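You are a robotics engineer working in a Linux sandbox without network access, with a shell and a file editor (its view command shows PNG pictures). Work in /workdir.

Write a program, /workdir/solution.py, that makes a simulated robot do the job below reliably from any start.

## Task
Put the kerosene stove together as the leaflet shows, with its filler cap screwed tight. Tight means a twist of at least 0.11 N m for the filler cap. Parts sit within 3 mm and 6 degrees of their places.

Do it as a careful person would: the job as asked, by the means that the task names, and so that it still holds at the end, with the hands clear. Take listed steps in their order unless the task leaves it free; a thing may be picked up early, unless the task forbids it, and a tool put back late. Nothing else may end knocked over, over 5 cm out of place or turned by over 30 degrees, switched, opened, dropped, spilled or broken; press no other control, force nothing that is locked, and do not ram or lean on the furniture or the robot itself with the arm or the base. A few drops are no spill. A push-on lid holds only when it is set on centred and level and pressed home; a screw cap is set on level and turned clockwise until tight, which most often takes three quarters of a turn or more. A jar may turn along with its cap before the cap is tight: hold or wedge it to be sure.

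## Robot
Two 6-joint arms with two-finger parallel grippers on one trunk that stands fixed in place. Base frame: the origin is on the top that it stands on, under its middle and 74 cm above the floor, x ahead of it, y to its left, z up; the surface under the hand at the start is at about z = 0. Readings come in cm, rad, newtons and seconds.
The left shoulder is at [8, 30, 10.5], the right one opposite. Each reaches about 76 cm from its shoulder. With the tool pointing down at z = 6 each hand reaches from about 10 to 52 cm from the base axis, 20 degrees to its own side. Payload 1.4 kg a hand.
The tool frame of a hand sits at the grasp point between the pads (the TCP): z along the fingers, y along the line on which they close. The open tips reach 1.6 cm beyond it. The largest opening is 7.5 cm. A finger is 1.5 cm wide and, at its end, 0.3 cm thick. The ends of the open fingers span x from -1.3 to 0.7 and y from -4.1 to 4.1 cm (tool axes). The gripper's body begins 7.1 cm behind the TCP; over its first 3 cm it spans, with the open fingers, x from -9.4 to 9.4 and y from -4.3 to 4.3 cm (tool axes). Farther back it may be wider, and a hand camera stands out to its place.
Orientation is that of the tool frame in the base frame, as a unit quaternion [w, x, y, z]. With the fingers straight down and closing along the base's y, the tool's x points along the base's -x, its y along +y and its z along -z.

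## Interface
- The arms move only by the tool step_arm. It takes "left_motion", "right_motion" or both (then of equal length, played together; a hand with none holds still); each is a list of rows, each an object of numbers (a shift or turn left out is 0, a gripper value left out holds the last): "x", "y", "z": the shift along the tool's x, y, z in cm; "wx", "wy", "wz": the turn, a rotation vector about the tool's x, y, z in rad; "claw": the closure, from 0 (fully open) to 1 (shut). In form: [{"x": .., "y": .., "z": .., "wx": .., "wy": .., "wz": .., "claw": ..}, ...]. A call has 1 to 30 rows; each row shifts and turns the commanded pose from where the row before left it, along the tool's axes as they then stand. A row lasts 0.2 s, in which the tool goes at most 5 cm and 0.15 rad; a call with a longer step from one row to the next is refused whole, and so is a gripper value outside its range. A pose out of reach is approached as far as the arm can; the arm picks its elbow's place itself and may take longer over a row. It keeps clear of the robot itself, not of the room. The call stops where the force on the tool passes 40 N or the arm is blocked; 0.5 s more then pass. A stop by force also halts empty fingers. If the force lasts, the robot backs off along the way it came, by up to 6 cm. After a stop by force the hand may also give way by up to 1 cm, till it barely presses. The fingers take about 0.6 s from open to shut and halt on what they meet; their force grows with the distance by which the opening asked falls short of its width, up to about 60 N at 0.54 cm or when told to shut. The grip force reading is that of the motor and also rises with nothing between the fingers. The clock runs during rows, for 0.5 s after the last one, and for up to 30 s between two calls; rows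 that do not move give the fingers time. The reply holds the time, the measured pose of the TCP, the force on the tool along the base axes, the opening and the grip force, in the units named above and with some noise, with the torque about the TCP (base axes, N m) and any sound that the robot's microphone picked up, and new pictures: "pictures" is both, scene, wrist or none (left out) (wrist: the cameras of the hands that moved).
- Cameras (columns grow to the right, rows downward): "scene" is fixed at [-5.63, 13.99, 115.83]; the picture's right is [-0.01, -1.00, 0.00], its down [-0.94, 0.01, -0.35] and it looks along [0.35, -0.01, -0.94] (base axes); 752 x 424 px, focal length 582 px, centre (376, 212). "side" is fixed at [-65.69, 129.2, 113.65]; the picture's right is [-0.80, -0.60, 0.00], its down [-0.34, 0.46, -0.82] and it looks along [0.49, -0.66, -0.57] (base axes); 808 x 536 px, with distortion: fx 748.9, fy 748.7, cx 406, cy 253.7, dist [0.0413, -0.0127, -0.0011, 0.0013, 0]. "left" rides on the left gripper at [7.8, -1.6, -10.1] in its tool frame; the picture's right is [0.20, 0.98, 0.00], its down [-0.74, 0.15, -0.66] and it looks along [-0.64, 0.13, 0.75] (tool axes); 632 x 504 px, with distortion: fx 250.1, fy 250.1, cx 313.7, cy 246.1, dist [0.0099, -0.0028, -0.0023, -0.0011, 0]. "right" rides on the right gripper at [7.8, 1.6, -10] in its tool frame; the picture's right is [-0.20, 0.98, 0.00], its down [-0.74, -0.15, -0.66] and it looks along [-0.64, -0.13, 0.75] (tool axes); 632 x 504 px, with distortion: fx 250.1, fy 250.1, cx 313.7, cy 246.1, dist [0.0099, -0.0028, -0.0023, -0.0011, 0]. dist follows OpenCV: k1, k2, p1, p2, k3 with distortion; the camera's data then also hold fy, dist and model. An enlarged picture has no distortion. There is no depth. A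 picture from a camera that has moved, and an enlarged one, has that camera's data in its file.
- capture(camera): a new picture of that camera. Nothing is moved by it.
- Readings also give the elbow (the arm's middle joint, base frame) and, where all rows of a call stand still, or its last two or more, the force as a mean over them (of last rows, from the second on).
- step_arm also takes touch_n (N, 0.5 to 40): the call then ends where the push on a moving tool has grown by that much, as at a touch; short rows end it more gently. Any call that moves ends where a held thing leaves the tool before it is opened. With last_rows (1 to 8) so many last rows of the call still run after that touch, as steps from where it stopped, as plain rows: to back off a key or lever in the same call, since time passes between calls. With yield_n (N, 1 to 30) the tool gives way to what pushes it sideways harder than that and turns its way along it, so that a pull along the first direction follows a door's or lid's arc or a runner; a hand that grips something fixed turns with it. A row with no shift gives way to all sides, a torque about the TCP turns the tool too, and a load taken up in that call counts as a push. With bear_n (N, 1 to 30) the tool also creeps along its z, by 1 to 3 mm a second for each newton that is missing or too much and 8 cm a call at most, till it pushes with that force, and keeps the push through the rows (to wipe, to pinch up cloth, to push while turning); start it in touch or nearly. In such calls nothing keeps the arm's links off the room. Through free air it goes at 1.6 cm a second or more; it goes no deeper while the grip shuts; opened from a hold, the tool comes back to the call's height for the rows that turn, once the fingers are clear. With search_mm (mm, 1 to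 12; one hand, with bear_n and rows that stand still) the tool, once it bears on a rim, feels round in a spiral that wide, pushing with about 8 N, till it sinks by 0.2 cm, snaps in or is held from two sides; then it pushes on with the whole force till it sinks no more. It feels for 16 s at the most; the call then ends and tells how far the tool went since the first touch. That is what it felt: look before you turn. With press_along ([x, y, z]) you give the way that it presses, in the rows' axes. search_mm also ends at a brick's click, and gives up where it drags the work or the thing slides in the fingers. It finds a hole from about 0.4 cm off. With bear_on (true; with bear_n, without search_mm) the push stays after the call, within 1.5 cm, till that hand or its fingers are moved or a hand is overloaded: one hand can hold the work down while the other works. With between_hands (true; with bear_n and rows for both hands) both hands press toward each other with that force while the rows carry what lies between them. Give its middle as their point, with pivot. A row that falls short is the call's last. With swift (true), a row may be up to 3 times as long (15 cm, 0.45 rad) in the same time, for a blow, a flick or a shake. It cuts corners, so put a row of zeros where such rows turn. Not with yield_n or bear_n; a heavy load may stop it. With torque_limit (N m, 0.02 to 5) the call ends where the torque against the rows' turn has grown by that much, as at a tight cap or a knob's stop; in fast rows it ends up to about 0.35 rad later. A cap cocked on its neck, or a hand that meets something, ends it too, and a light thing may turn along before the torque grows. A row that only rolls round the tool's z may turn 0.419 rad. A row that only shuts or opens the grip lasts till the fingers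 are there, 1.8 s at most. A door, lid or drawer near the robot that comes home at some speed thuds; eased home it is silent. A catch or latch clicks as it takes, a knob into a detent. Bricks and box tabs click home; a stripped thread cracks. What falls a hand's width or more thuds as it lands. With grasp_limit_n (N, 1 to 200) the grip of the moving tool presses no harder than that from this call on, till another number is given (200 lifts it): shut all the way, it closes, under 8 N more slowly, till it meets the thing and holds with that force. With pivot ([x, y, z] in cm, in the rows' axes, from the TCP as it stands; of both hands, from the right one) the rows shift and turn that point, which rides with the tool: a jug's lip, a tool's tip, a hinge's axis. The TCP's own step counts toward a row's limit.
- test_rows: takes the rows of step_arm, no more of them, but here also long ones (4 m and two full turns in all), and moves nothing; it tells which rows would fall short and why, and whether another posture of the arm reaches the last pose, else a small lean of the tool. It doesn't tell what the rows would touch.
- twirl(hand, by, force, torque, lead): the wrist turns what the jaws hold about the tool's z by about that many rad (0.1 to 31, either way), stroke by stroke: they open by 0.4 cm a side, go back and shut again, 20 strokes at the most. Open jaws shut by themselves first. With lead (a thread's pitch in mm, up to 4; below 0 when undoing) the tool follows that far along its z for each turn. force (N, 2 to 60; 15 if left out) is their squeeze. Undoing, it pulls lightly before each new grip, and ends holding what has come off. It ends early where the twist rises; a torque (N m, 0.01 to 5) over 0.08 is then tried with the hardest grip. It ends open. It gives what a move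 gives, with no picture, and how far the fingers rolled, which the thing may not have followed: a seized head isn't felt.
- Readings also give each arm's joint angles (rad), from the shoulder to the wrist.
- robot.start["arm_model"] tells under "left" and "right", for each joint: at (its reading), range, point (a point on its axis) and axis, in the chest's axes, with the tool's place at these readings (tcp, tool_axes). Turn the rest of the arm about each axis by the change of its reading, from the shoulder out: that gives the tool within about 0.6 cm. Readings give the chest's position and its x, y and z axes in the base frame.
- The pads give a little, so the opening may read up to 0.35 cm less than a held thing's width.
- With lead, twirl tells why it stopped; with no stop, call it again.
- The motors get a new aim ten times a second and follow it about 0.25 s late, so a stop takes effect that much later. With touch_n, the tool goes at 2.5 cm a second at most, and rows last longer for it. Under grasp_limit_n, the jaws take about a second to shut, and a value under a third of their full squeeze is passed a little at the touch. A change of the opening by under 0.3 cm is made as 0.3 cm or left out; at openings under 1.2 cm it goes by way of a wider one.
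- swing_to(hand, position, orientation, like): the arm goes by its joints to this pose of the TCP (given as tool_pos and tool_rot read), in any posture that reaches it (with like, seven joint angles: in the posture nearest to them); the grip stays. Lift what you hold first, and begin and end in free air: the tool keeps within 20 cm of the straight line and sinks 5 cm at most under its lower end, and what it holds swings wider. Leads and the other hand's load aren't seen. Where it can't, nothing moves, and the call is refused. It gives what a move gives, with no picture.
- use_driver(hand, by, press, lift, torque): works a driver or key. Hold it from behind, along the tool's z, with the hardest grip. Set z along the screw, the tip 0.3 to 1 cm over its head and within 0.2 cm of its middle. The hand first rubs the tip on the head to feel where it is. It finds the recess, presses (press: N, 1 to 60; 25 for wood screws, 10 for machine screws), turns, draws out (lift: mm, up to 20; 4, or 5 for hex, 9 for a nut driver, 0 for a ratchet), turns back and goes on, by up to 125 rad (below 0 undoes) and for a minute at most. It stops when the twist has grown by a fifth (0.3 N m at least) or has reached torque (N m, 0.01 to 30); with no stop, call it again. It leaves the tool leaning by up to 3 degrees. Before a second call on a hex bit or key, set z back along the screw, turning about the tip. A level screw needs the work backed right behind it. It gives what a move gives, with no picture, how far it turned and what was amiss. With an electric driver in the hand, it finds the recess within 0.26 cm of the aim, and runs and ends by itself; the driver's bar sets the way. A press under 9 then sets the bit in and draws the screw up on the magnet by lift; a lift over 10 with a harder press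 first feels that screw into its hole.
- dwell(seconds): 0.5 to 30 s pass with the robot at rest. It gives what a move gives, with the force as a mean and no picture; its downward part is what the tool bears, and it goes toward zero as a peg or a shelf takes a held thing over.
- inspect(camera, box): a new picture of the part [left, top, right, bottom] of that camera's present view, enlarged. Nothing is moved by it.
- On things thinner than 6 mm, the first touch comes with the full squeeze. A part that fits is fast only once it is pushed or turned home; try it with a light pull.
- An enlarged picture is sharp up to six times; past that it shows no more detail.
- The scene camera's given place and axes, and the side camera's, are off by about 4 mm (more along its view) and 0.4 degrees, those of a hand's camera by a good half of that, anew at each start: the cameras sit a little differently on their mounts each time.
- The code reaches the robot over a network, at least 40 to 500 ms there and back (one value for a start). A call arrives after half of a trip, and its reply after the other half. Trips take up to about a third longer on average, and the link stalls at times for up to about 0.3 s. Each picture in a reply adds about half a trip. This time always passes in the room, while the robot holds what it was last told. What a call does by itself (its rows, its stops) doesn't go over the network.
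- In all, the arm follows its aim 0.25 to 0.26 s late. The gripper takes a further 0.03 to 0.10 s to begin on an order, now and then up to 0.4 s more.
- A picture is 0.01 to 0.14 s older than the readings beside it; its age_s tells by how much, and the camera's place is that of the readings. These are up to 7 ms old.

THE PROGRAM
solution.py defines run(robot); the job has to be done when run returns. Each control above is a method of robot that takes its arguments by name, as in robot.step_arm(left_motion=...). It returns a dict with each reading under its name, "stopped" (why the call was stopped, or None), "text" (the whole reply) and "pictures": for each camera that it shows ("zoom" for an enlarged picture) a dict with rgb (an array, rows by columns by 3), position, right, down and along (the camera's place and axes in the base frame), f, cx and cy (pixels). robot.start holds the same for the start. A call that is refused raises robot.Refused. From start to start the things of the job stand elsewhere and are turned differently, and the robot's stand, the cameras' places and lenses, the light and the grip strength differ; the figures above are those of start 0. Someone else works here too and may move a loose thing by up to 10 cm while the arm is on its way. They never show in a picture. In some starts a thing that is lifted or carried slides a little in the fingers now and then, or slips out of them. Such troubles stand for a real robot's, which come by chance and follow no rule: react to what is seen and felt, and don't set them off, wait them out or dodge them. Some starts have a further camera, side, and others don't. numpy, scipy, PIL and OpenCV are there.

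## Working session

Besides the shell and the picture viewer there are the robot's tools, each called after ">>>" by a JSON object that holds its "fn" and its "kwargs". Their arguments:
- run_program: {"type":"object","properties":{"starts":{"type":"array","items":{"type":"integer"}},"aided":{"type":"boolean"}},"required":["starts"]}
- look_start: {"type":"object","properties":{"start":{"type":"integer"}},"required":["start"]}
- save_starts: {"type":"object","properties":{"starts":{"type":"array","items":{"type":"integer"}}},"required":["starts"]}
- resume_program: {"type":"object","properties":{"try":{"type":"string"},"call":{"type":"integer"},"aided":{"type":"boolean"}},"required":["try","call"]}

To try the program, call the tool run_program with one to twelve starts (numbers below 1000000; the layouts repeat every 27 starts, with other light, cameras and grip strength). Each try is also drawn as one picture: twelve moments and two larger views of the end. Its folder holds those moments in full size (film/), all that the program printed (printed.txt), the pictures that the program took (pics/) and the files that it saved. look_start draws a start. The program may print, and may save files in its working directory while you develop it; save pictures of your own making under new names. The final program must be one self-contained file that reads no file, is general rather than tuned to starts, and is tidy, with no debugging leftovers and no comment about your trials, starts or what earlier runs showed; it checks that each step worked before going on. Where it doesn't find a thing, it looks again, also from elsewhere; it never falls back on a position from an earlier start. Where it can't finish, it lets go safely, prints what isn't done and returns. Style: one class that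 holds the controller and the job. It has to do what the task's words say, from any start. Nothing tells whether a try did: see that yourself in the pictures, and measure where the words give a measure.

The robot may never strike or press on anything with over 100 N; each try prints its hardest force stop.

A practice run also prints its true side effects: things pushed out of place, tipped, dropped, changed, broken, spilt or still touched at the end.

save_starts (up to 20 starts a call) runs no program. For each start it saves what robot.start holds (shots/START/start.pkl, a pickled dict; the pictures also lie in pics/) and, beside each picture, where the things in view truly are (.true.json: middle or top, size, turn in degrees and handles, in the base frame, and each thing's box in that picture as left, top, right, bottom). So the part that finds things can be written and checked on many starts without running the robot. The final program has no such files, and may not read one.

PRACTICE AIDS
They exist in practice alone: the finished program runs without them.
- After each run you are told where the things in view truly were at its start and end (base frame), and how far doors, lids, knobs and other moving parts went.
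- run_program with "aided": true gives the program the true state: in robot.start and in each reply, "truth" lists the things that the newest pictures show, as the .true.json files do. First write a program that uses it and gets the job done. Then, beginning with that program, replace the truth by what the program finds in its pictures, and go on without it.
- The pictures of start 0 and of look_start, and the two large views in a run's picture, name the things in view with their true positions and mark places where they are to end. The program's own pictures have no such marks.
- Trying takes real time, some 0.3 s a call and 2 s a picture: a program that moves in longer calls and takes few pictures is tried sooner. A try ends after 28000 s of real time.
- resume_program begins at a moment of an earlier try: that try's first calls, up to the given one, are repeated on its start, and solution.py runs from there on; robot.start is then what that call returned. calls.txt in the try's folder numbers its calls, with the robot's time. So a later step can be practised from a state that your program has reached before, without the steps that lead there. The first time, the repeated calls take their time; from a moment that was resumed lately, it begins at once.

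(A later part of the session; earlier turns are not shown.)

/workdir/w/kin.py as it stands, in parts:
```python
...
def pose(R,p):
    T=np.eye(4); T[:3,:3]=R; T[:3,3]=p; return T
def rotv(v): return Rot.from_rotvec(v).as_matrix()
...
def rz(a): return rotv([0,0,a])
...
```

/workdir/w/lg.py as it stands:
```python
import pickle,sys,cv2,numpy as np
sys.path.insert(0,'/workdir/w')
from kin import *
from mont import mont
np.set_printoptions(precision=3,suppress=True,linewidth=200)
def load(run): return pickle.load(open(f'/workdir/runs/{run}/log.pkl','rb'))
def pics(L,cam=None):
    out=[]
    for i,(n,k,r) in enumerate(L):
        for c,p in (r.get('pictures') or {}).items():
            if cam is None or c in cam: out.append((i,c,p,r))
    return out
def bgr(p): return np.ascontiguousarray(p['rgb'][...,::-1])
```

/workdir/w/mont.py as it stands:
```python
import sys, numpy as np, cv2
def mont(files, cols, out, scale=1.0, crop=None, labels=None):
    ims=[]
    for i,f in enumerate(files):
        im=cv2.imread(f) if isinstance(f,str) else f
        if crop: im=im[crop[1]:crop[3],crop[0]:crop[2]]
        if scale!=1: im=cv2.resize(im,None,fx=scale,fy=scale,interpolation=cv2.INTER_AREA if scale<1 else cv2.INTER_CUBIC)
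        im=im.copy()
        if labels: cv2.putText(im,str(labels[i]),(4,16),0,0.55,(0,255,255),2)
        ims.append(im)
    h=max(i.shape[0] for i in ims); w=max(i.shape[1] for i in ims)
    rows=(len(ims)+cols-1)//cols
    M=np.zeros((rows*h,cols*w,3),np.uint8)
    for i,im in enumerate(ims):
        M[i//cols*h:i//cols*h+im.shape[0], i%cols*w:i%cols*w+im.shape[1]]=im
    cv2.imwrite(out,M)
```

View /workdir/w/m0.png

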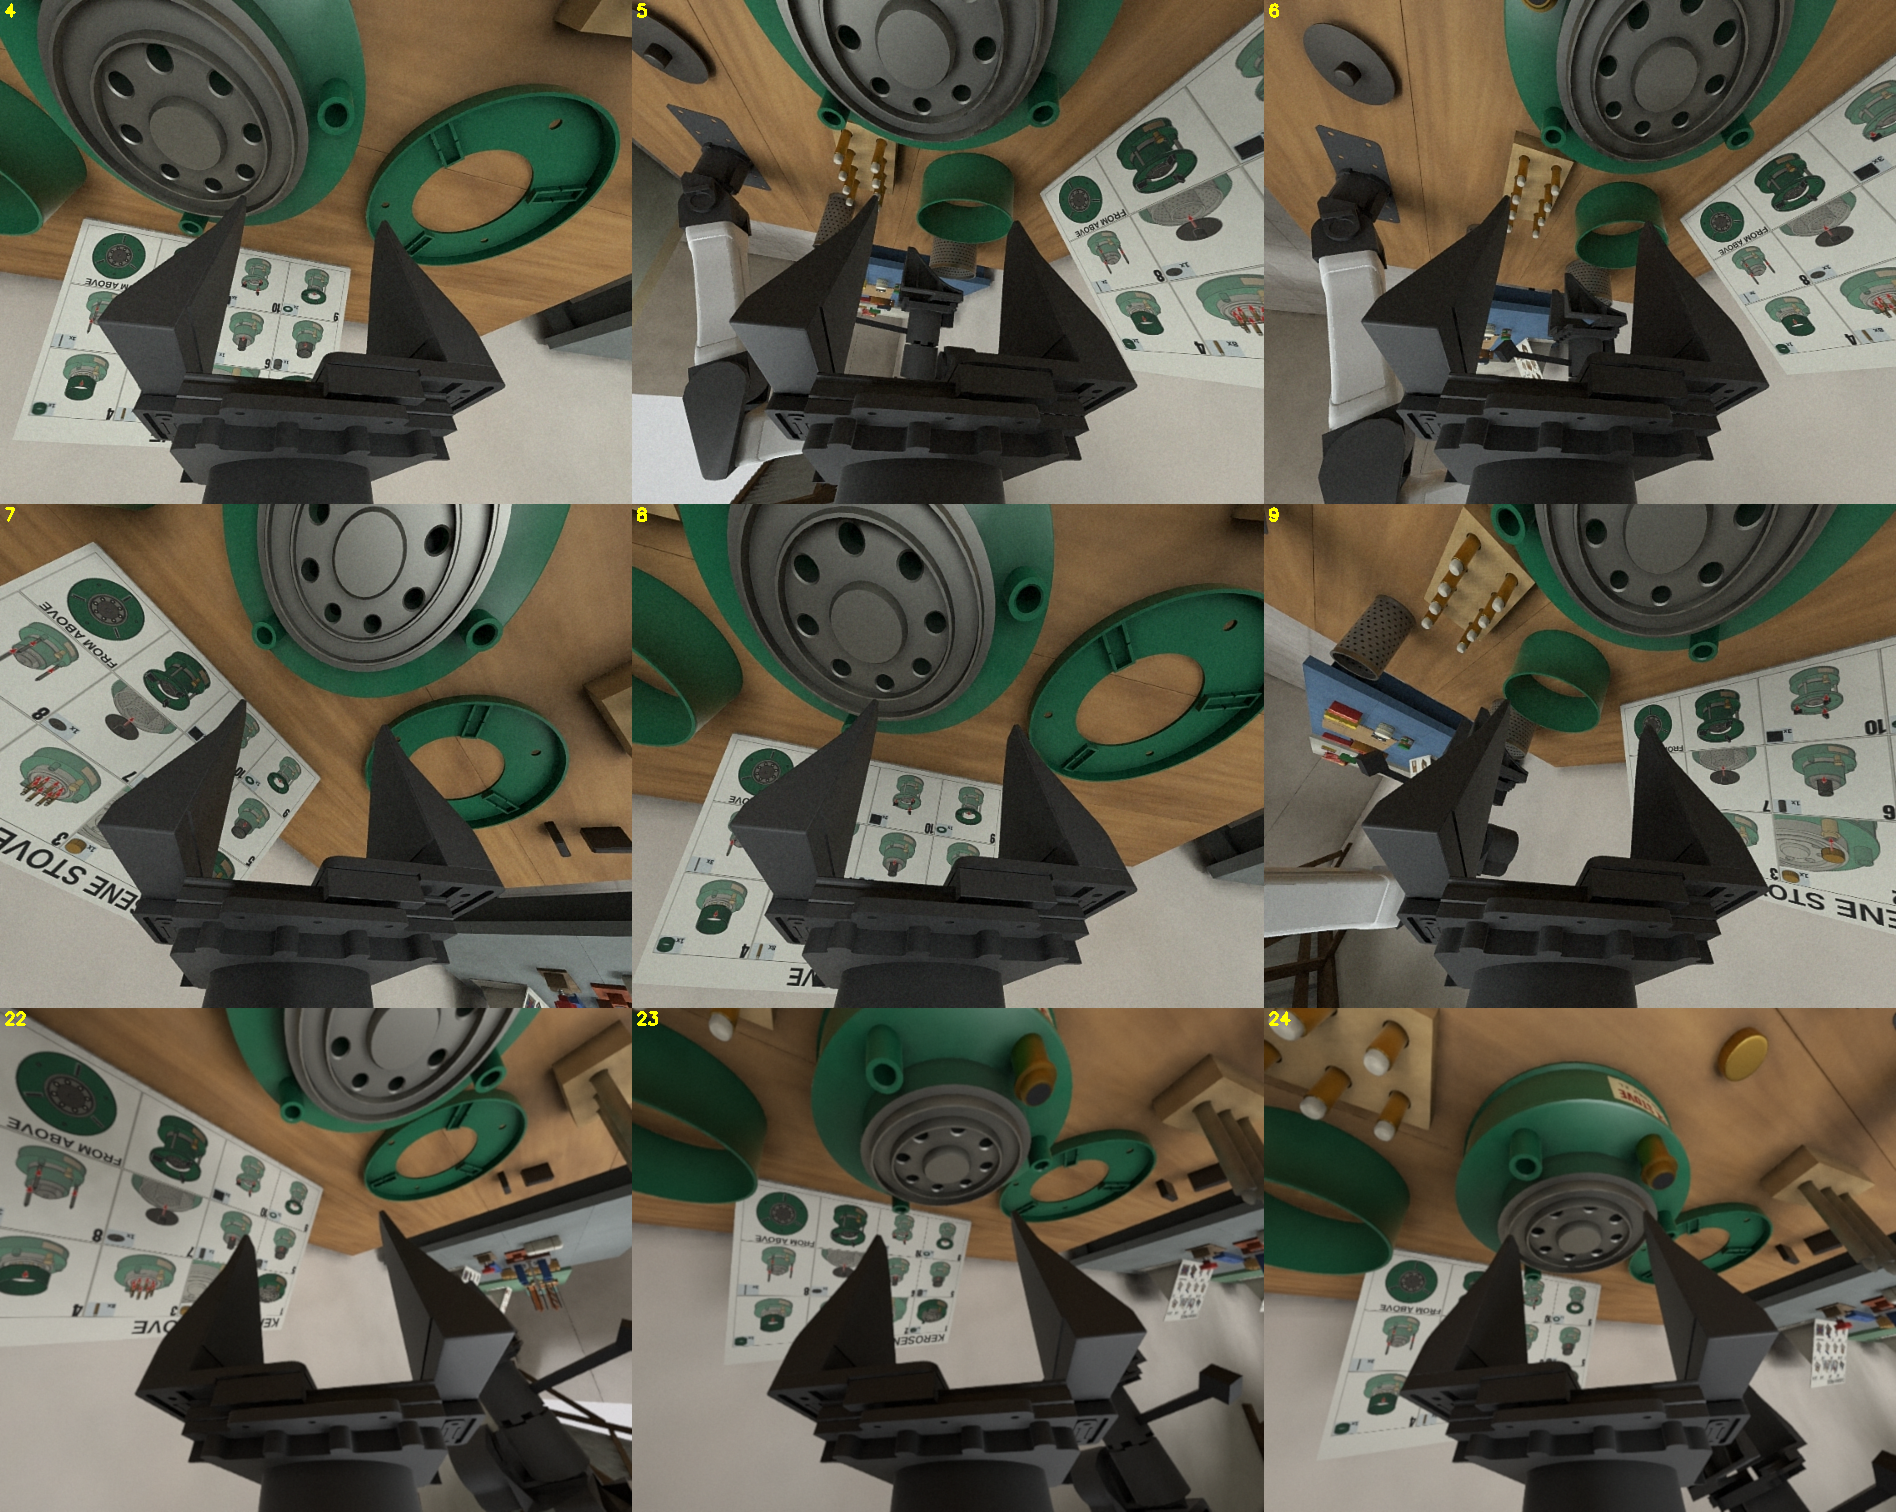

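```bash
cd /workdir; cat >> w/lg.py <<'E'
def grid(im,k=2,step=50,org=(0,0)):
    im=cv2.resize(im,None,fx=k,fy=k,interpolation=cv2.INTER_CUBIC)
    for x in range((-org[0])%step,im.shape[1]//k,step):
        for y in range((-org[1])%step,im.shape[0]//k,step): cv2.circle(im,(int(x*k+k/2),int(y*k+k/2)),1,(0,255,255),-1)
        cv2.putText(im,str(x+org[0]),(x*k,12),0,0.4,(255,255,255),1)
    for y in range((-org[1])%step,im.shape[0]//k,step): cv2.putText(im,str(y+org[1]),(0,y*k+4),0,0.4,(255,255,255),1)
    return im
E
python3 -c "
import sys; sys.path.insert(0,'w')
from lg import *
L=load('004_start22') if 0 else load('006_start25'); P=pics(L,('zoom',))
a=bgr(P[0][2])[0:424,170:590]; b=bgr(P[1][2])[0:536,120:700]
mont([grid(a,2,org=(170,0)),grid(b,2,org=(120,0))],2,'w/m0.png')
"
```

```text
(no output)
```

View /workdir/w/m0.png

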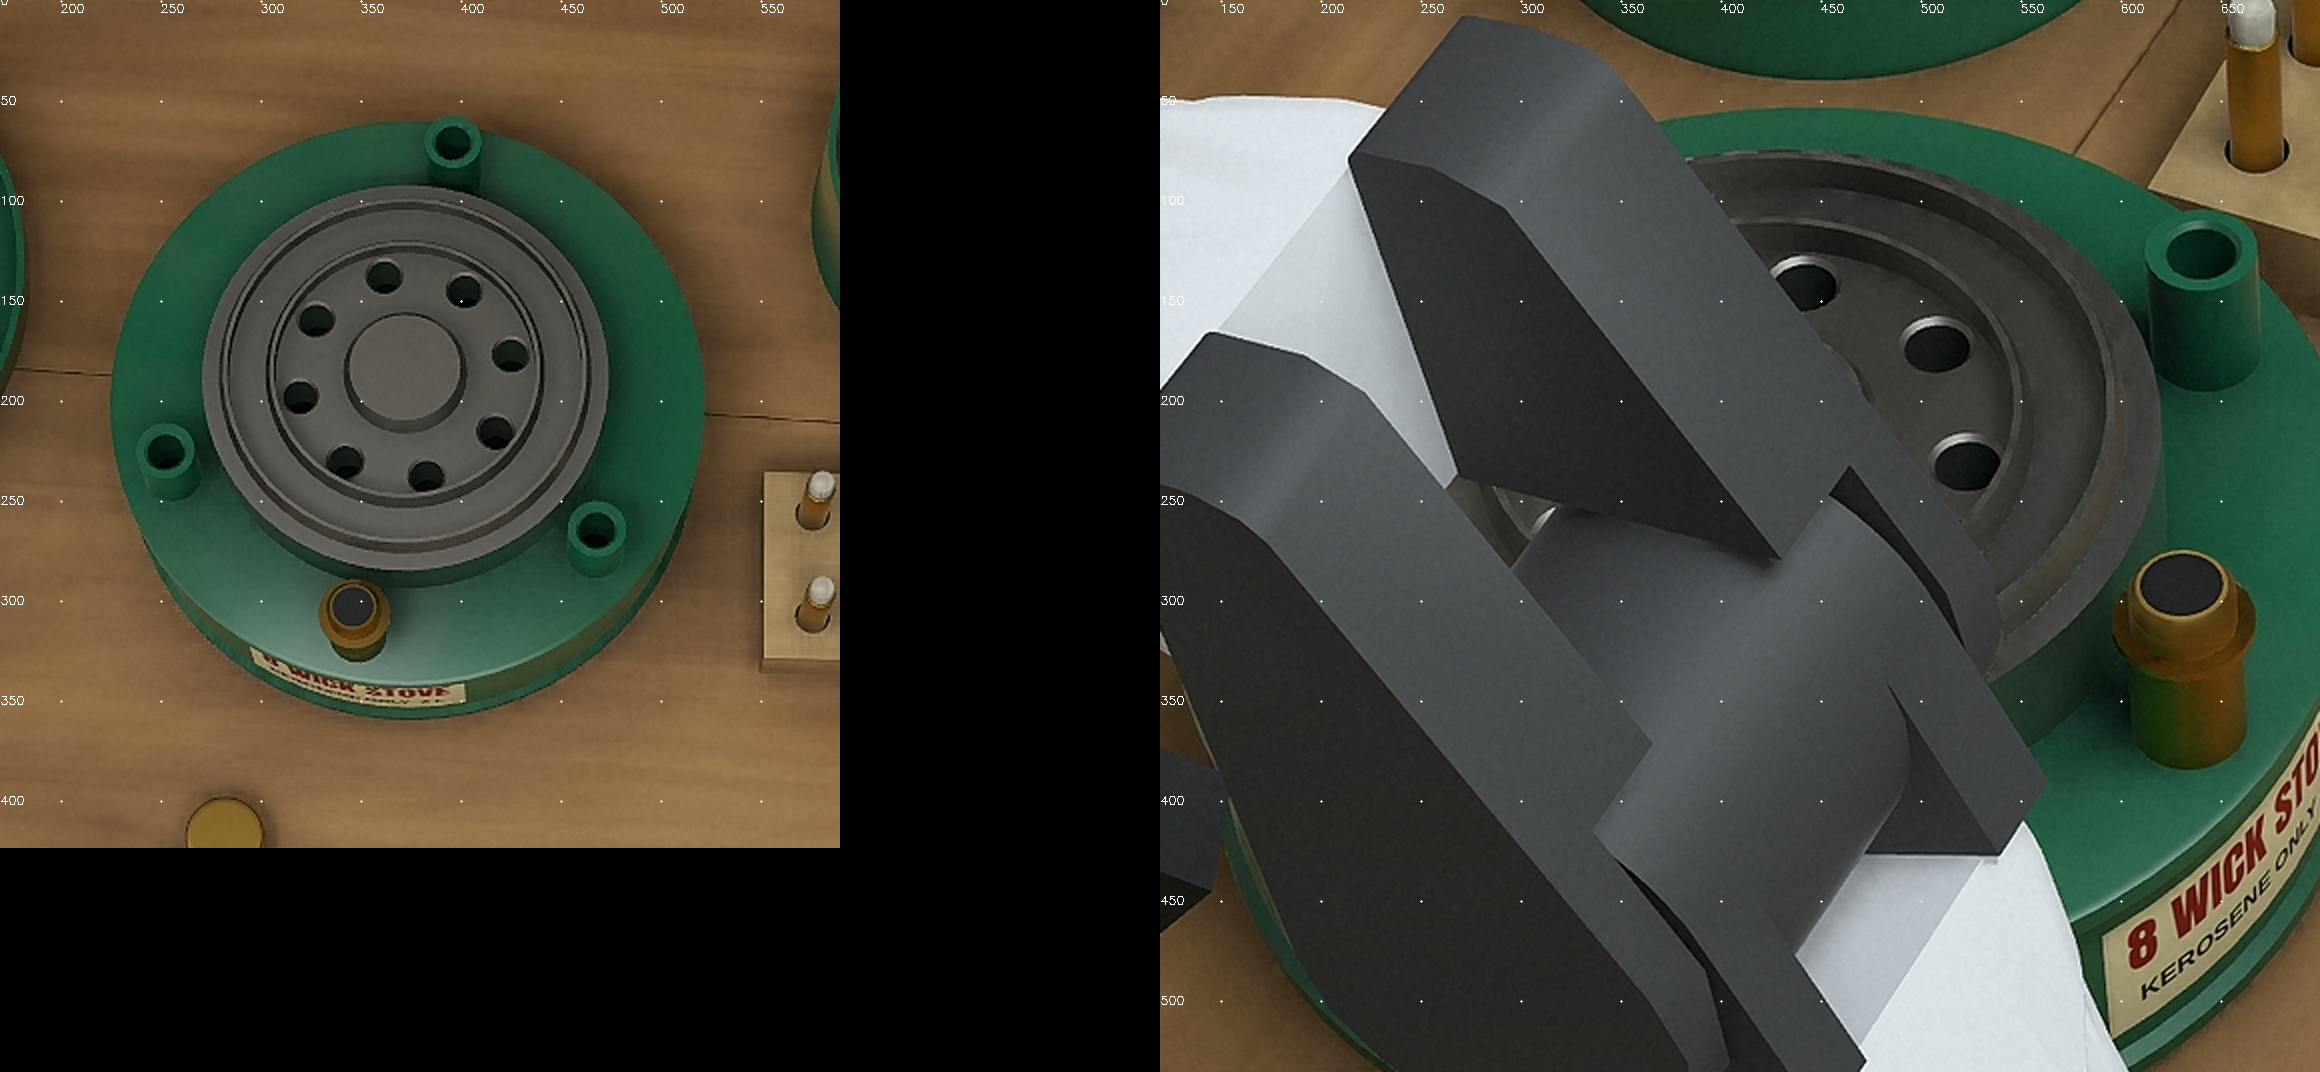

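```bash
cd /workdir; cat >> w/lg.py <<'E'
import json
def fpic(path):
    p=json.load(open(path+'.json')); p={k:(np.array(v,float) if isinstance(v,list) else v) for k,v in p.items()}
    p['rgb']=cv2.imread(path+'.png')[...,::-1].copy(); return p
E
cat > w/vis0.py <<'E'
from lg import *
def campose(p):
    u,_,v=np.linalg.svd(np.c_[p['right'],p['down'],p['along']]); return pose(u@v,p['position'])
def proj(p,C,X):
    d=(np.asarray(X,float)-C[:3,3])@C[:3,:3]; z=np.maximum(d[...,2],1e-3); x=d[...,0]/z; y=d[...,1]/z
    if 'dist' in p:
        k1,k2,p1,p2=p['dist'][:4]; r=np.minimum(x*x+y*y,4); g=1+k1*r+k2*r*r
        x,y=x*g+2*p1*x*y+p2*(r+2*x*x), y*g+p1*(r+2*y*y)+2*p2*x*y
    return np.stack([p['cx']-.5+p['f']*x,p['cy']-.5+p.get('fy',p['f'])*y],-1)
def circ(cx,cy,r,z,n=90):
    a=np.linspace(0,2*np.pi,n,endpoint=False); return np.c_[cx+r*np.cos(a),cy+r*np.sin(a),np.full(n,z)]
def app(T,X): return X@T[:3,:3].T+T[:3,3]
def draw(im,uv,k=1,col=(0,0,255),org=(0,0)):
    for u in uv:
        if np.all(np.abs(u)<1e4): cv2.circle(im,(int(((u[0]-org[0]+.5)*k-.5)*8),int(((u[1]-org[1]+.5)*k-.5)*8)),6,col,-1,cv2.LINE_AA,3)
E
python3 -c "
import sys; sys.path.insert(0,'w')
from vis0 import *
p=fpic('runs/004_start22/pics/011_zoom'); C=campose(p)
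im=grid(bgr(p)[30:536,80:730],3,org=(80,30))
T=pose(rz(np.radians(-82)),[38.2,-12.7,0])
ax=np.c_[np.zeros(12),np.zeros(12),np.arange(12)]
draw(im,proj(p,C,app(T,ax)),3,org=(80,30))
for a in (90,210,330,270): draw(im,proj(p,C,app(T,ax+10*np.array([np.cos(np.radians(a)),np.sin(np.radians(a)),0]))),3,org=(80,30))
draw(im,proj(p,C,app(T,circ(0,0,12,6))),3,org=(80,30))
cv2.imwrite('w/m0.png',im)
"
```

```text
(no output)
```

View /workdir/w/m0.png

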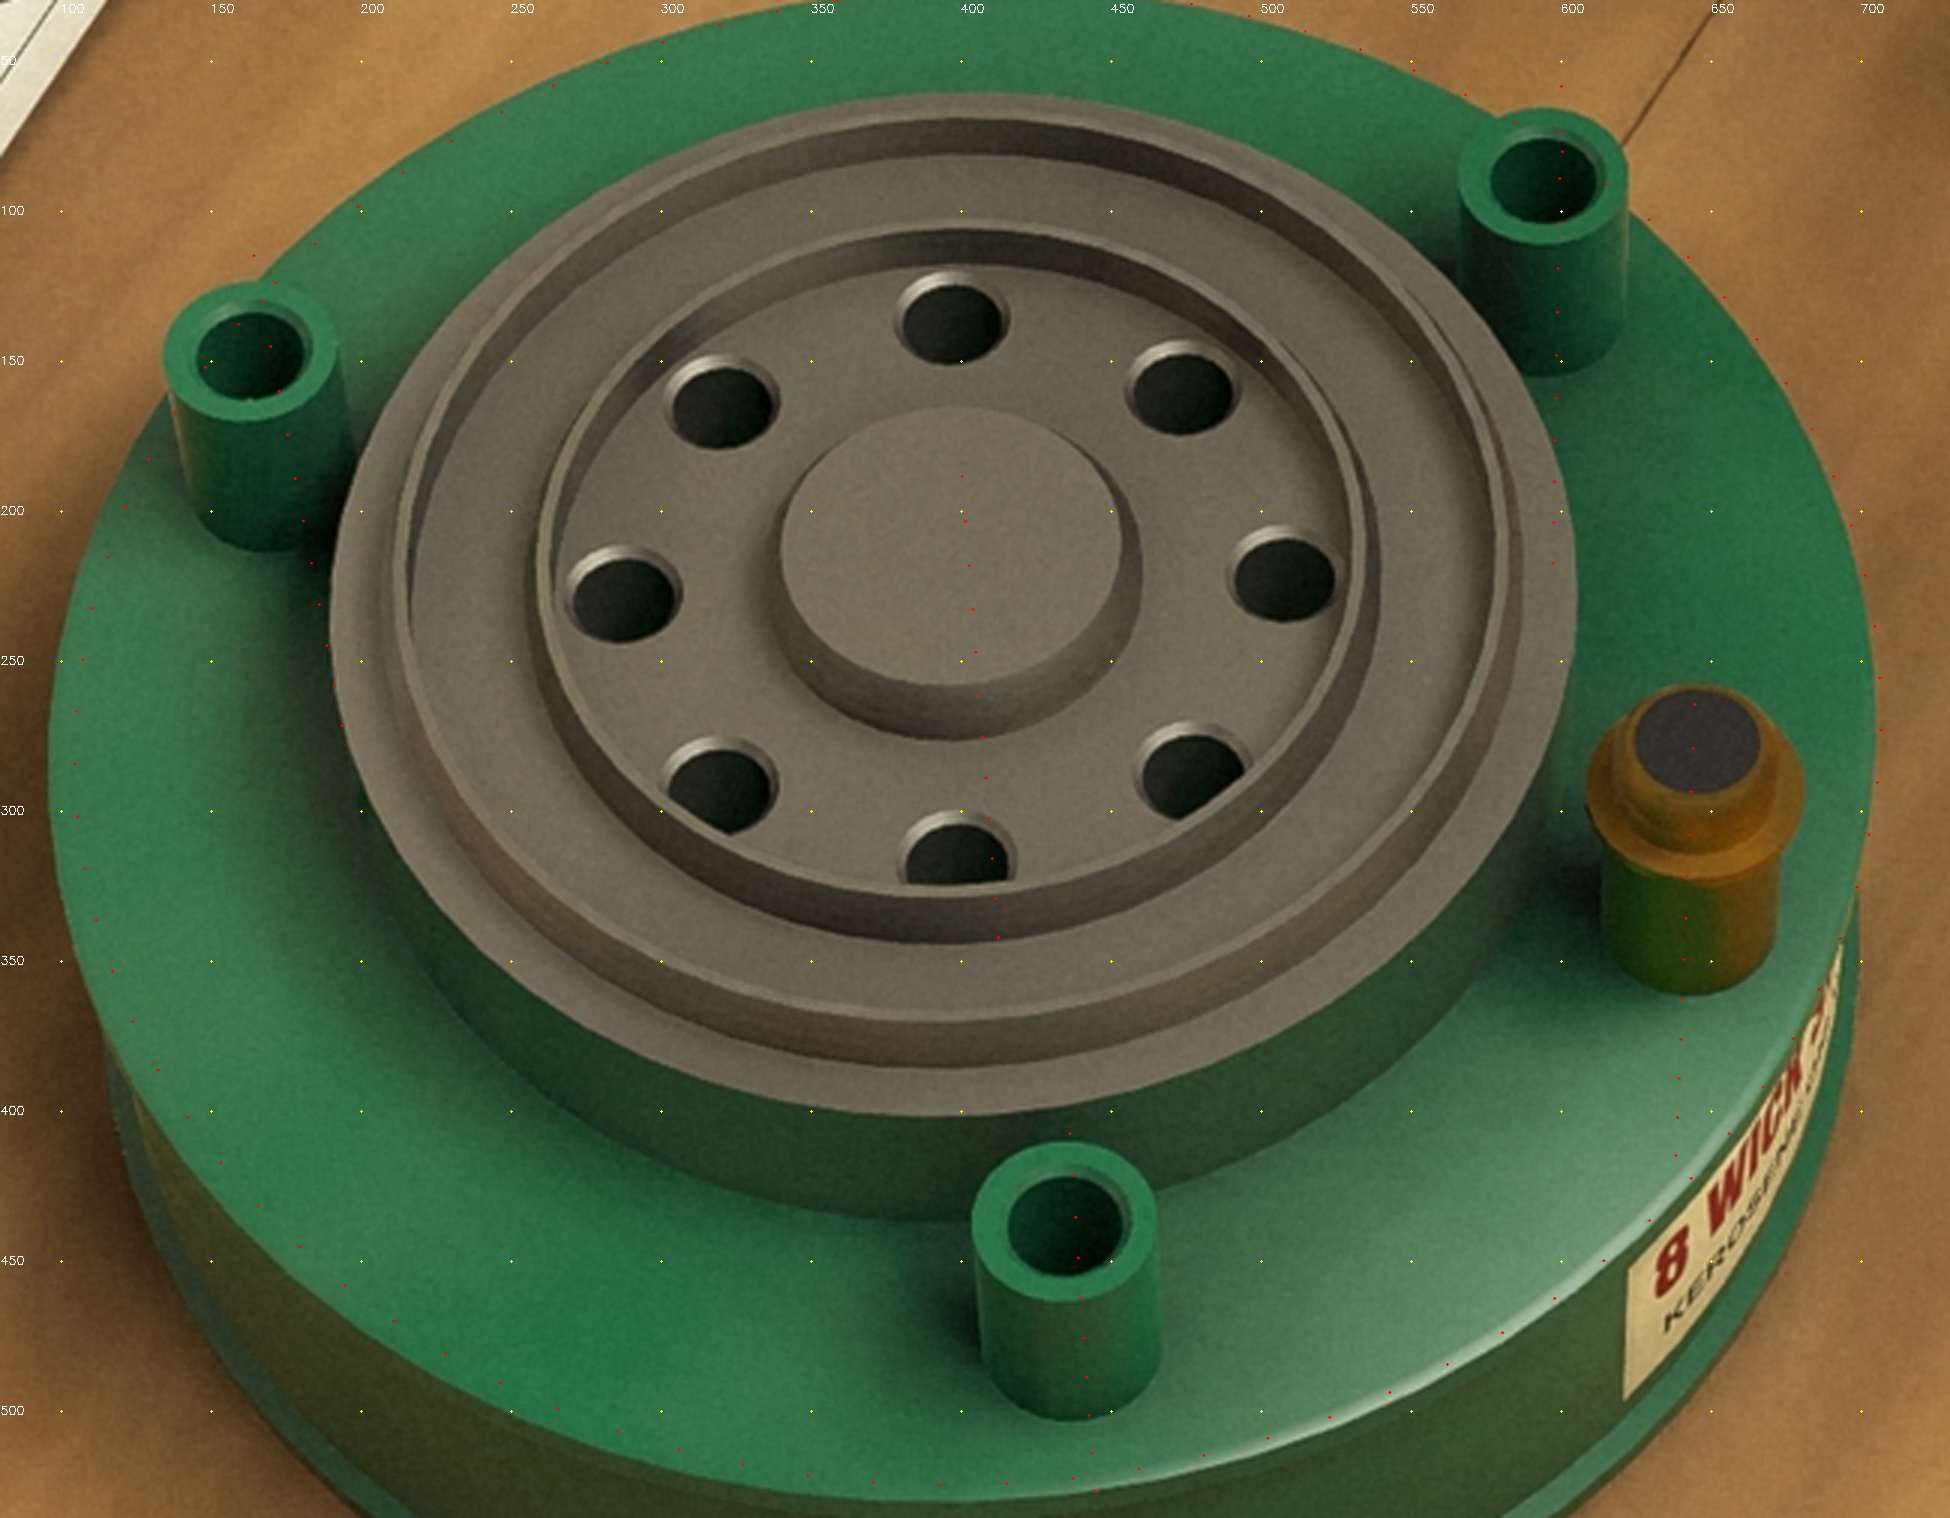

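```bash
cd /workdir; cat > w/ef.py <<'E'
from vis0 import *
from scipy.ndimage import map_coordinates
class Model:
    def __init__(s): s.rings=[]; s.sides=[]; s.lines=[]; s.tubes=[]; s.boxes=[]
    def samples(s,eye,ds=0.35,counts=None):
        P=[];D=[];G=[];cn=[];k=0
        def N(l,m):
            n=counts[len(cn)] if counts else max(m,int(l/ds)); cn.append(n); return n
        for x,y,r,z in s.rings:
            n=N(2*np.pi*r,14); a=np.arange(n)*2*np.pi/n
            P.append(np.c_[x+r*np.cos(a),y+r*np.sin(a),np.full(n,z)]); D.append(np.c_[-np.sin(a),np.cos(a),0*a]); G.append(np.full(n,k)); k+=1
        L=list(s.lines)
        for x,y,r,z0,z1 in s.sides:
            v=eye[:2]-[x,y]; b=np.arctan2(v[1],v[0]); c=np.arccos(min(1,r/np.hypot(*v)))
            for a in (b-c,b+c): L.append(([x+r*np.cos(a),y+r*np.sin(a),z0],[x+r*np.cos(a),y+r*np.sin(a),z1]))
        for a,b in L:
            a=np.array(a,float); b=np.array(b,float); l=np.linalg.norm(b-a); n=N(l,3); t=(np.arange(n)+.5)/n
            P.append(a+t[:,None]*(b-a)); D.append(np.tile((b-a)/l,(n,1))); G.append(np.full(n,k)); k+=1
        return np.vstack(P),np.vstack(D),np.concatenate(G),cn
    def hidden(s,P,eye,eps=0.03):
        V=eye-P; hid=np.zeros(len(P),bool)
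        if s.tubes:
            t=np.array(s.tubes,float); vz=np.where(abs(V[:,2:])<1e-6,1e-6,V[:,2:])
            a=(t[:,4]+eps-P[:,2:])/vz; b=(t[:,5]-eps-P[:,2:])/vz
            lo=np.maximum(np.minimum(a,b),0); hi=np.minimum(np.maximum(a,b),1)
            x=P[:,:1]-t[:,0]; y=P[:,1:2]-t[:,1]; A=V[:,:1]**2+V[:,1:2]**2+1e-9; B=x*V[:,:1]+y*V[:,1:2]; C=x*x+y*y
            f=lambda u:A*u*u+2*B*u+C
            hid|=((lo<hi)&(f(np.clip(-B/A,lo,hi))<(t[:,3]-eps)**2)&(np.maximum(f(lo),f(hi))>(t[:,2]+eps)**2)).any(1)
        for T,hs in s.boxes:
            p=app(inv(T),P); v=V@T[:3,:3]; v=np.where(abs(v)<1e-6,1e-6,v); hs=np.array(hs)-eps
            a=(-hs-p)/v; b=(hs-p)/v
            hid|=np.maximum(np.minimum(a,b).max(1),0)<np.minimum(np.maximum(a,b).min(1),1)
        return hid
def prep(p,sig=0.9):
    if ('g',sig) not in p:
        im=np.log(cv2.GaussianBlur(p['rgb'].astype(np.float32),(0,0),sig)+25)
        p['g',sig]=(cv2.Sobel(im,-1,1,0,scale=1/8),cv2.Sobel(im,-1,0,1,scale=1/8))
    return p['g',sig]
def grad(p,uv,n,sig=0.9):
    gx,gy=prep(p,sig); sh=uv.shape[:-1]
    m=uv.reshape(len(uv),-1,2).astype(np.float32)
    g=cv2.remap(gx,m,None,cv2.INTER_LINEAR)*n[:,None,:1]+cv2.remap(gy,m,None,cv2.INTER_LINEAR)*n[:,None,1:]
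    return g
def normals(p,C,P,D):
    uv=proj(p,C,P); t=proj(p,C,P+.01*D)-uv; t/=np.linalg.norm(t,axis=1,keepdims=True)+1e-12
    return uv,np.c_[-t[:,1],t[:,0]]
def find(p,uv,n,w,sig=0.9,thr=0.012):
    o=np.arange(-np.ceil(w*2)-1,np.ceil(w*2)+2)*.5; t=np.c_[n[:,1],-n[:,0]]
    g=sum(grad(p,uv[:,None]+o[None,:,None]*n[:,None]+k*t[:,None],n,sig) for k in (-1.2,0,1.2))/3
    m=np.sqrt((g*g).mean(-1)); c=m[:,1:-1]; pk=(c>=m[:,:-2])&(c>m[:,2:])&(c>thr)
    sc=np.where(pk,np.sqrt(c)*np.exp(-.5*(o[1:-1]/(w*.7))**2),0); i=sc.argmax(1)+1; r=np.arange(len(uv))
    a,b,c=m[r,i-1],m[r,i],m[r,i+1]
    return o[i]+.25*(a-c)/np.minimum(a-2*b+c,-1e-9),np.where(sc.max(1)>0,b,0)
GM={'left':[(246,190),(212,380),(318,380),(328,350),(366,352),(376,215),(392,215),(450,280),(512,385),(462,420),(460,504),(150,504),(128,410),(92,322),(140,275),(200,235)],
    'right':[(240,222),(256,225),(268,350),(310,354),(316,388),(410,380),(376,200),(420,230),(490,290),(520,335),(490,420),(470,504),(170,504),(180,425),(128,395),(190,290)]}
def gmask(c):
    m=np.zeros((504,632),np.uint8); cv2.fillPoly(m,[np.array(GM[c])],1); return cv2.dilate(m,np.ones((15,15),np.uint8))>0
def visible(p,C,M,P,mask=None):
    uv=proj(p,C,P); H,W=p['rgb'].shape[:2]
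    v=(uv[:,0]>5)&(uv[:,0]<W-6)&(uv[:,1]>5)&(uv[:,1]<H-6)&((P-C[:3,3])@C[:3,2]>1)&~M.hidden(P,C[:3,3])
    if mask is not None:
        i=np.clip(uv.round().astype(int),0,[W-1,H-1]); v&=~mask[i[:,1],i[:,0]]
    return v
def delta(x,c): return pose(np.eye(3),c+x[3:])@pose(rotv(x[:3]),0)@pose(np.eye(3),-c)
def fitcam(p,C,M,mask=None,ws=(6,4,3,2,2,1.5,1.5),c=None):
    for w in ws:
        P,D,G,_=M.samples(C[:3,3]); v=visible(p,C,M,P,mask); P,D=P[v],D[v]
        uv,n=normals(p,C,P,D); d,m=find(p,uv,n,w)
        cc=P.mean(0); J=np.stack([((proj(p,delta(e*1e-4,cc)@C,P)-uv)*n).sum(1)/1e-4 for e in np.eye(6)],1)
        x=np.zeros(6)
        for it in range(5):
            r=d-J@x; W=np.minimum(m/.04,1)/(1+(r/(w*.25))**2)
            x=np.linalg.solve(J.T@(J*W[:,None])+np.diag([100]*3+[1]*3),J.T@(W*d))
        C=delta(x,cc)@C
    return C,np.mean((abs(d)<.7)&(m>0)),len(d)
def coarse(p,C,M,c,mask=None,amp=0.12):
    P,D,G,_=M.samples(C[:3,3]); v=visible(p,C,M,P,mask); P,D=P[v],D[v]
    uv,n=normals(p,C,P,D); rng=np.random.default_rng(0)
    J=np.stack([(proj(p,delta(e*1e-4,c)@C,P)-uv)/1e-4 for e in np.eye(6)],-1)
    sd=np.array([amp/2]*3+[.5]*3); X=rng.normal(size=(3000,6))*sd
    for sig,k in ((2.5,.4),(2.0,.2),(1.5,.1),(1.0,.05),(1.0,0)):
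        U=uv[:,None]+np.einsum('nij,mj->nmi',J,X)
        g=grad(p,U,n,sig); sc=np.minimum(np.sqrt((g*g).mean(-1)),.08/sig).mean(0)
        b=X[np.argsort(-sc)[:20]]; X=np.vstack([b,np.repeat(b,50,0)+rng.normal(size=(1000,6))*sd*k])
    return delta(b[0],c)@C
def overlay(p,C,M,mask=None,k=2,col=(0,0,255),im=None):
    P,D,G,_=M.samples(C[:3,3]); v=visible(p,C,M,P,mask)
    if im is None: im=cv2.resize(bgr(p),None,fx=k,fy=k,interpolation=cv2.INTER_CUBIC)
    draw(im,proj(p,C,P[v]),k,col); return im
def bundle(build,par,free,views,ws=(4,3,2,1.5,1.5),prior=None):
    """views: list of [pic,C,mask]; refines cameras and the free parameters."""
    par=dict(par)
    for w in ws:
        M=build(par); Ms=[build({**par,k:par[k]+1e-4}) for k in free]
        H=np.eye(len(free))*20; b=np.zeros(len(free)); keep=[]
        for V in views:
            p,C,mask=V; P,D,G,cn=M.samples(C[:3,3]); v=visible(p,C,M,P,mask)
            uv,n=normals(p,C,P[v],D[v]); d,m=find(p,uv,n,w); cc=P[v].mean(0)
            Jc=np.stack([((proj(p,delta(e*1e-4,cc)@C,P[v])-uv)*n).sum(1)/1e-4 for e in np.eye(6)],1)
            Jm=np.stack([((proj(p,C,m_.samples(C[:3,3],counts=cn)[0][v])-uv)*n).sum(1)/1e-4 for m_ in Ms],1)
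            W=np.minimum(m/.04,1)/(1+(d/(w*.35))**2)
            A=Jc.T@(Jc*W[:,None])+np.diag([100]*3+[1]*3); B=Jc.T@(Jm*W[:,None]); a=Jc.T@(W*d)
            H+=Jm.T@(Jm*W[:,None])-B.T@np.linalg.solve(A,B); b+=Jm.T@(W*d)-B.T@np.linalg.solve(A,a); keep.append((A,B,a,cc))
        x=np.linalg.solve(H,b)
        for k,v in zip(free,x): par[k]+=v
        for V,(A,B,a,cc) in zip(views,keep): V[1]=delta(np.linalg.solve(A,a-B@x),cc)@V[1]
    return par,dict(zip(free,np.sqrt(np.diag(np.linalg.inv(H)))))
def pol(r,deg): return r*np.cos(np.radians(deg)),r*np.sin(np.radians(deg))
TP=dict(R=12.,Z=6.,Rb=8.1,Zb=8.6,a0=7.05,a1=7.2,a2=7.45,az=9.3,b0=5.2,b1=5.35,b2=5.6,bz=9.3,c1=2.2,c2=2.5,cz=9.4,hr=4.3,h1=.76,h0=.66,hz=8.5,sr=10.,s2=1.17,s1=.85,s0=.75,sz=9.,s0z=8.9,fr=10.,f0=.8,f1=1.35,f1z=9.35,f2=1.15,fz=10.4,f3=1.0)
def tank(p):
    M=Model(); g=p.get
    M.rings+=[(0,0,g('R'),g('Z')),(0,0,g('Rb'),g('Zb')),(0,0,g('a0'),g('az')),(0,0,g('a1'),g('az')),(0,0,g('a2'),g('Zb')),(0,0,g('a0'),g('Zb')),
      (0,0,g('b0'),g('bz')),(0,0,g('b1'),g('bz')),(0,0,g('b2'),g('Zb')),(0,0,g('b0'),g('Zb')),(0,0,g('c1'),g('cz')),(0,0,g('c2'),g('Zb')),(0,0,g('Rb'),g('Z'))]
    M.tubes+=[(0,0,0,g('R'),0,g('Z')),(0,0,0,g('Rb'),0,g('Zb')-.12),(0,0,g('a0'),g('a1'),g('Zb')-.1,g('az')),(0,0,g('b0'),g('b1'),g('Zb')-.1,g('bz')),(0,0,0,g('c1'),0,g('cz'))]
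    for k in range(8):
        x,y=pol(g('hr'),22.5+45*k); M.rings+=[(x,y,g('h0'),g('hz'))]
    for a in (90,210,330):
        x,y=pol(g('sr'),a); M.rings+=[(x,y,g('s2'),g('sz')),(x,y,g('s0'),g('s0z')),(x,y,g('s2'),g('Z'))]; M.sides+=[(x,y,g('s2'),g('Z'),g('sz'))]; M.tubes+=[(x,y,0,g('s2'),g('Z')-.1,g('sz')-.13)]
    x,y=0,-g('fr'); M.rings+=[(x,y,g('f0'),g('fz')),(x,y,g('f1'),g('f1z')),(x,y,g('f2'),g('Z'))]; M.sides+=[(x,y,g('f2'),g('Z'),g('f1z')-.2)]
    M.tubes+=[(x,y,0,g('f2'),g('Z')-.1,g('f1z')),(x,y,0,g('f1'),g('f1z')-.2,g('f1z')),(x,y,0,g('f3'),g('f1z')-.1,g('fz'))]
    return M
E
cat > w/t2.py <<'E'
from ef import *
T=pose(rz(np.radians(-82)),[38.2,-12.7,0]); M=tank(TP); V=[]
for f in ('011','001'):
    p=fpic(f'runs/004_start22/pics/{f}_zoom'); C=inv(T)@campose(p)
    C=coarse(p,C,M,np.array([0,0,8.]),amp=.02); C,q,n=fitcam(p,C,M); print(q,n); V.append([p,C,None])
free=[k for k in TP if k not in('R','fz','f3','h1','s1')]
par,sd=bundle(tank,TP,free,V,ws=(6,5,4,4,3,3,2,2))
print({k:round(float(v),2) for k,v in par.items()})
pickle.dump(par,open('w/tp.pkl','wb'))
cv2.imwrite('w/m0.png',overlay(V[0][0],V[0][1],tank(par))[40:,150:1450])
E
PYTHONPATH=w python3 w/t2.py
```

```text
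Traceback (most recent call last):
  File "/workdir/w/t2.py", line 1, in <module>
    from ef import *
  File "/workdir/w/ef.py", line 1, in <module>
    from vis0 import *
  File "/workdir/w/vis0.py", line 1, in <module>
    from lg import *
  File "/workdir/w/lg.py", line 1, in <module>
    import pickle,sys,cv2,numpy as np
ModuleNotFoundError: No module named 'cv2'
```

View /workdir/w/m0.png

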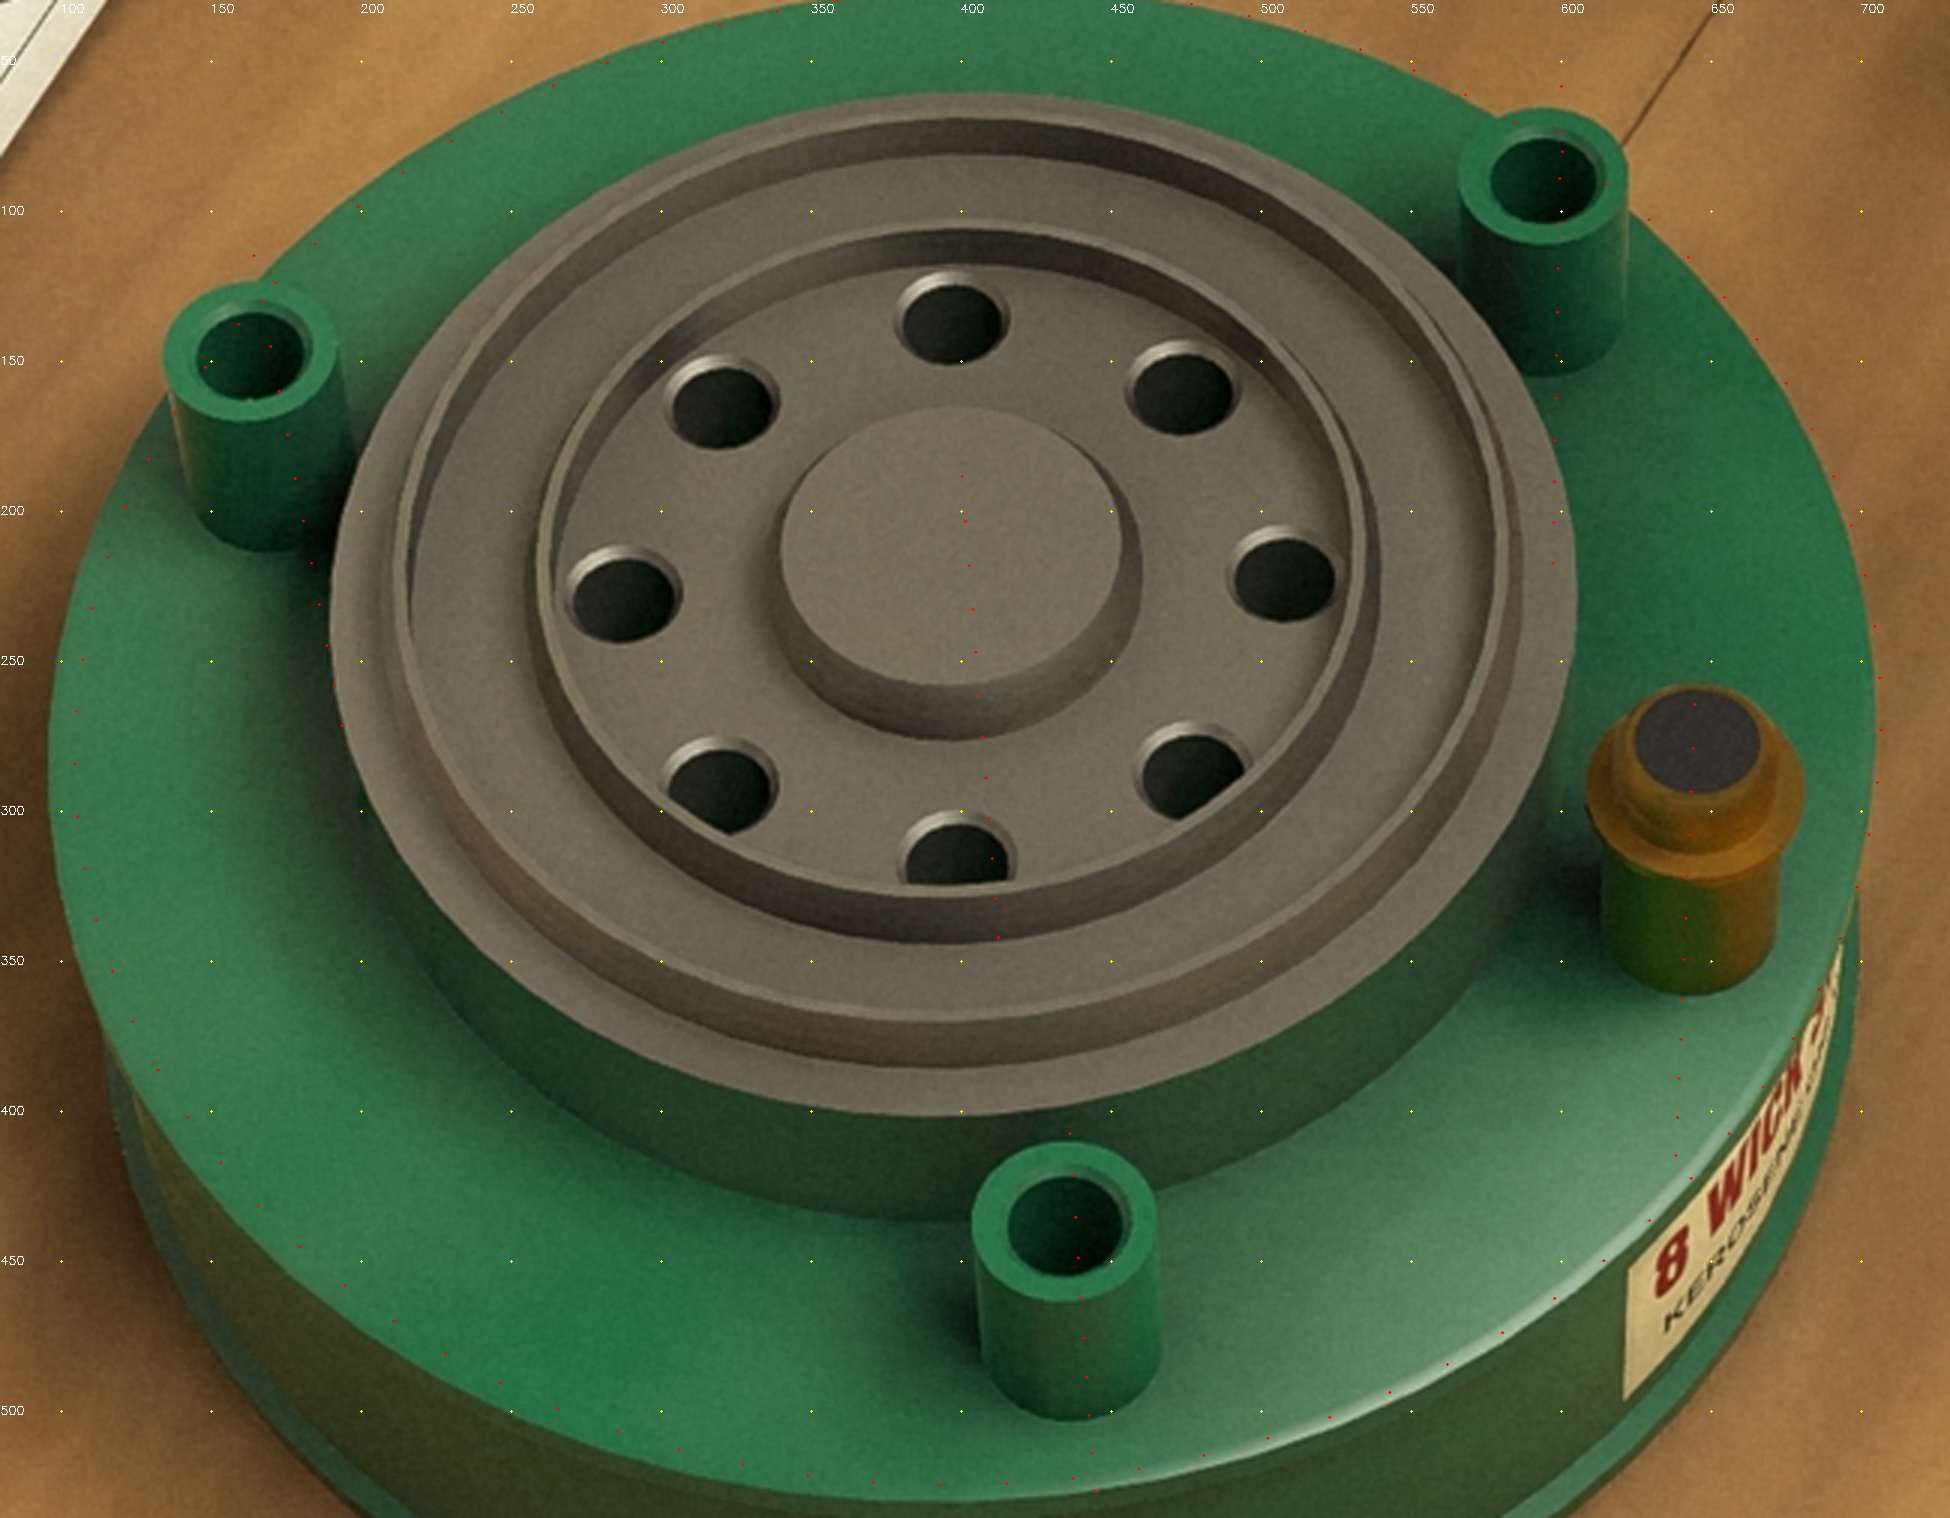

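```bash
cd /workdir; python3 w/t2.py
```

```text
0.5922077922077922 1540
0.7042848521424261 1657
{'R': 12.0, 'Z': 6.02, 'Rb': 8.04, 'Zb': 8.66, 'a0': 7.05, 'a1': 7.08, 'a2': 7.32, 'az': 9.32, 'b0': 5.22, 'b1': 5.25, 'b2': 5.48, 'bz': 9.32, 'c1': 2.18, 'c2': 2.41, 'cz': 9.59, 'hr': 4.27, 'h1': 0.76, 'h0': 0.65, 'hz': 8.56, 'sr': 9.93, 's2': 1.13, 's1': 0.85, 's0': 0.7, 'sz': 9.1, 's0z': 8.98, 'fr': 10.08, 'f0': 0.84, 'f1': 1.31, 'f1z': 9.7, 'f2': 1.13, 'fz': 10.4, 'f3': 1.0}
```

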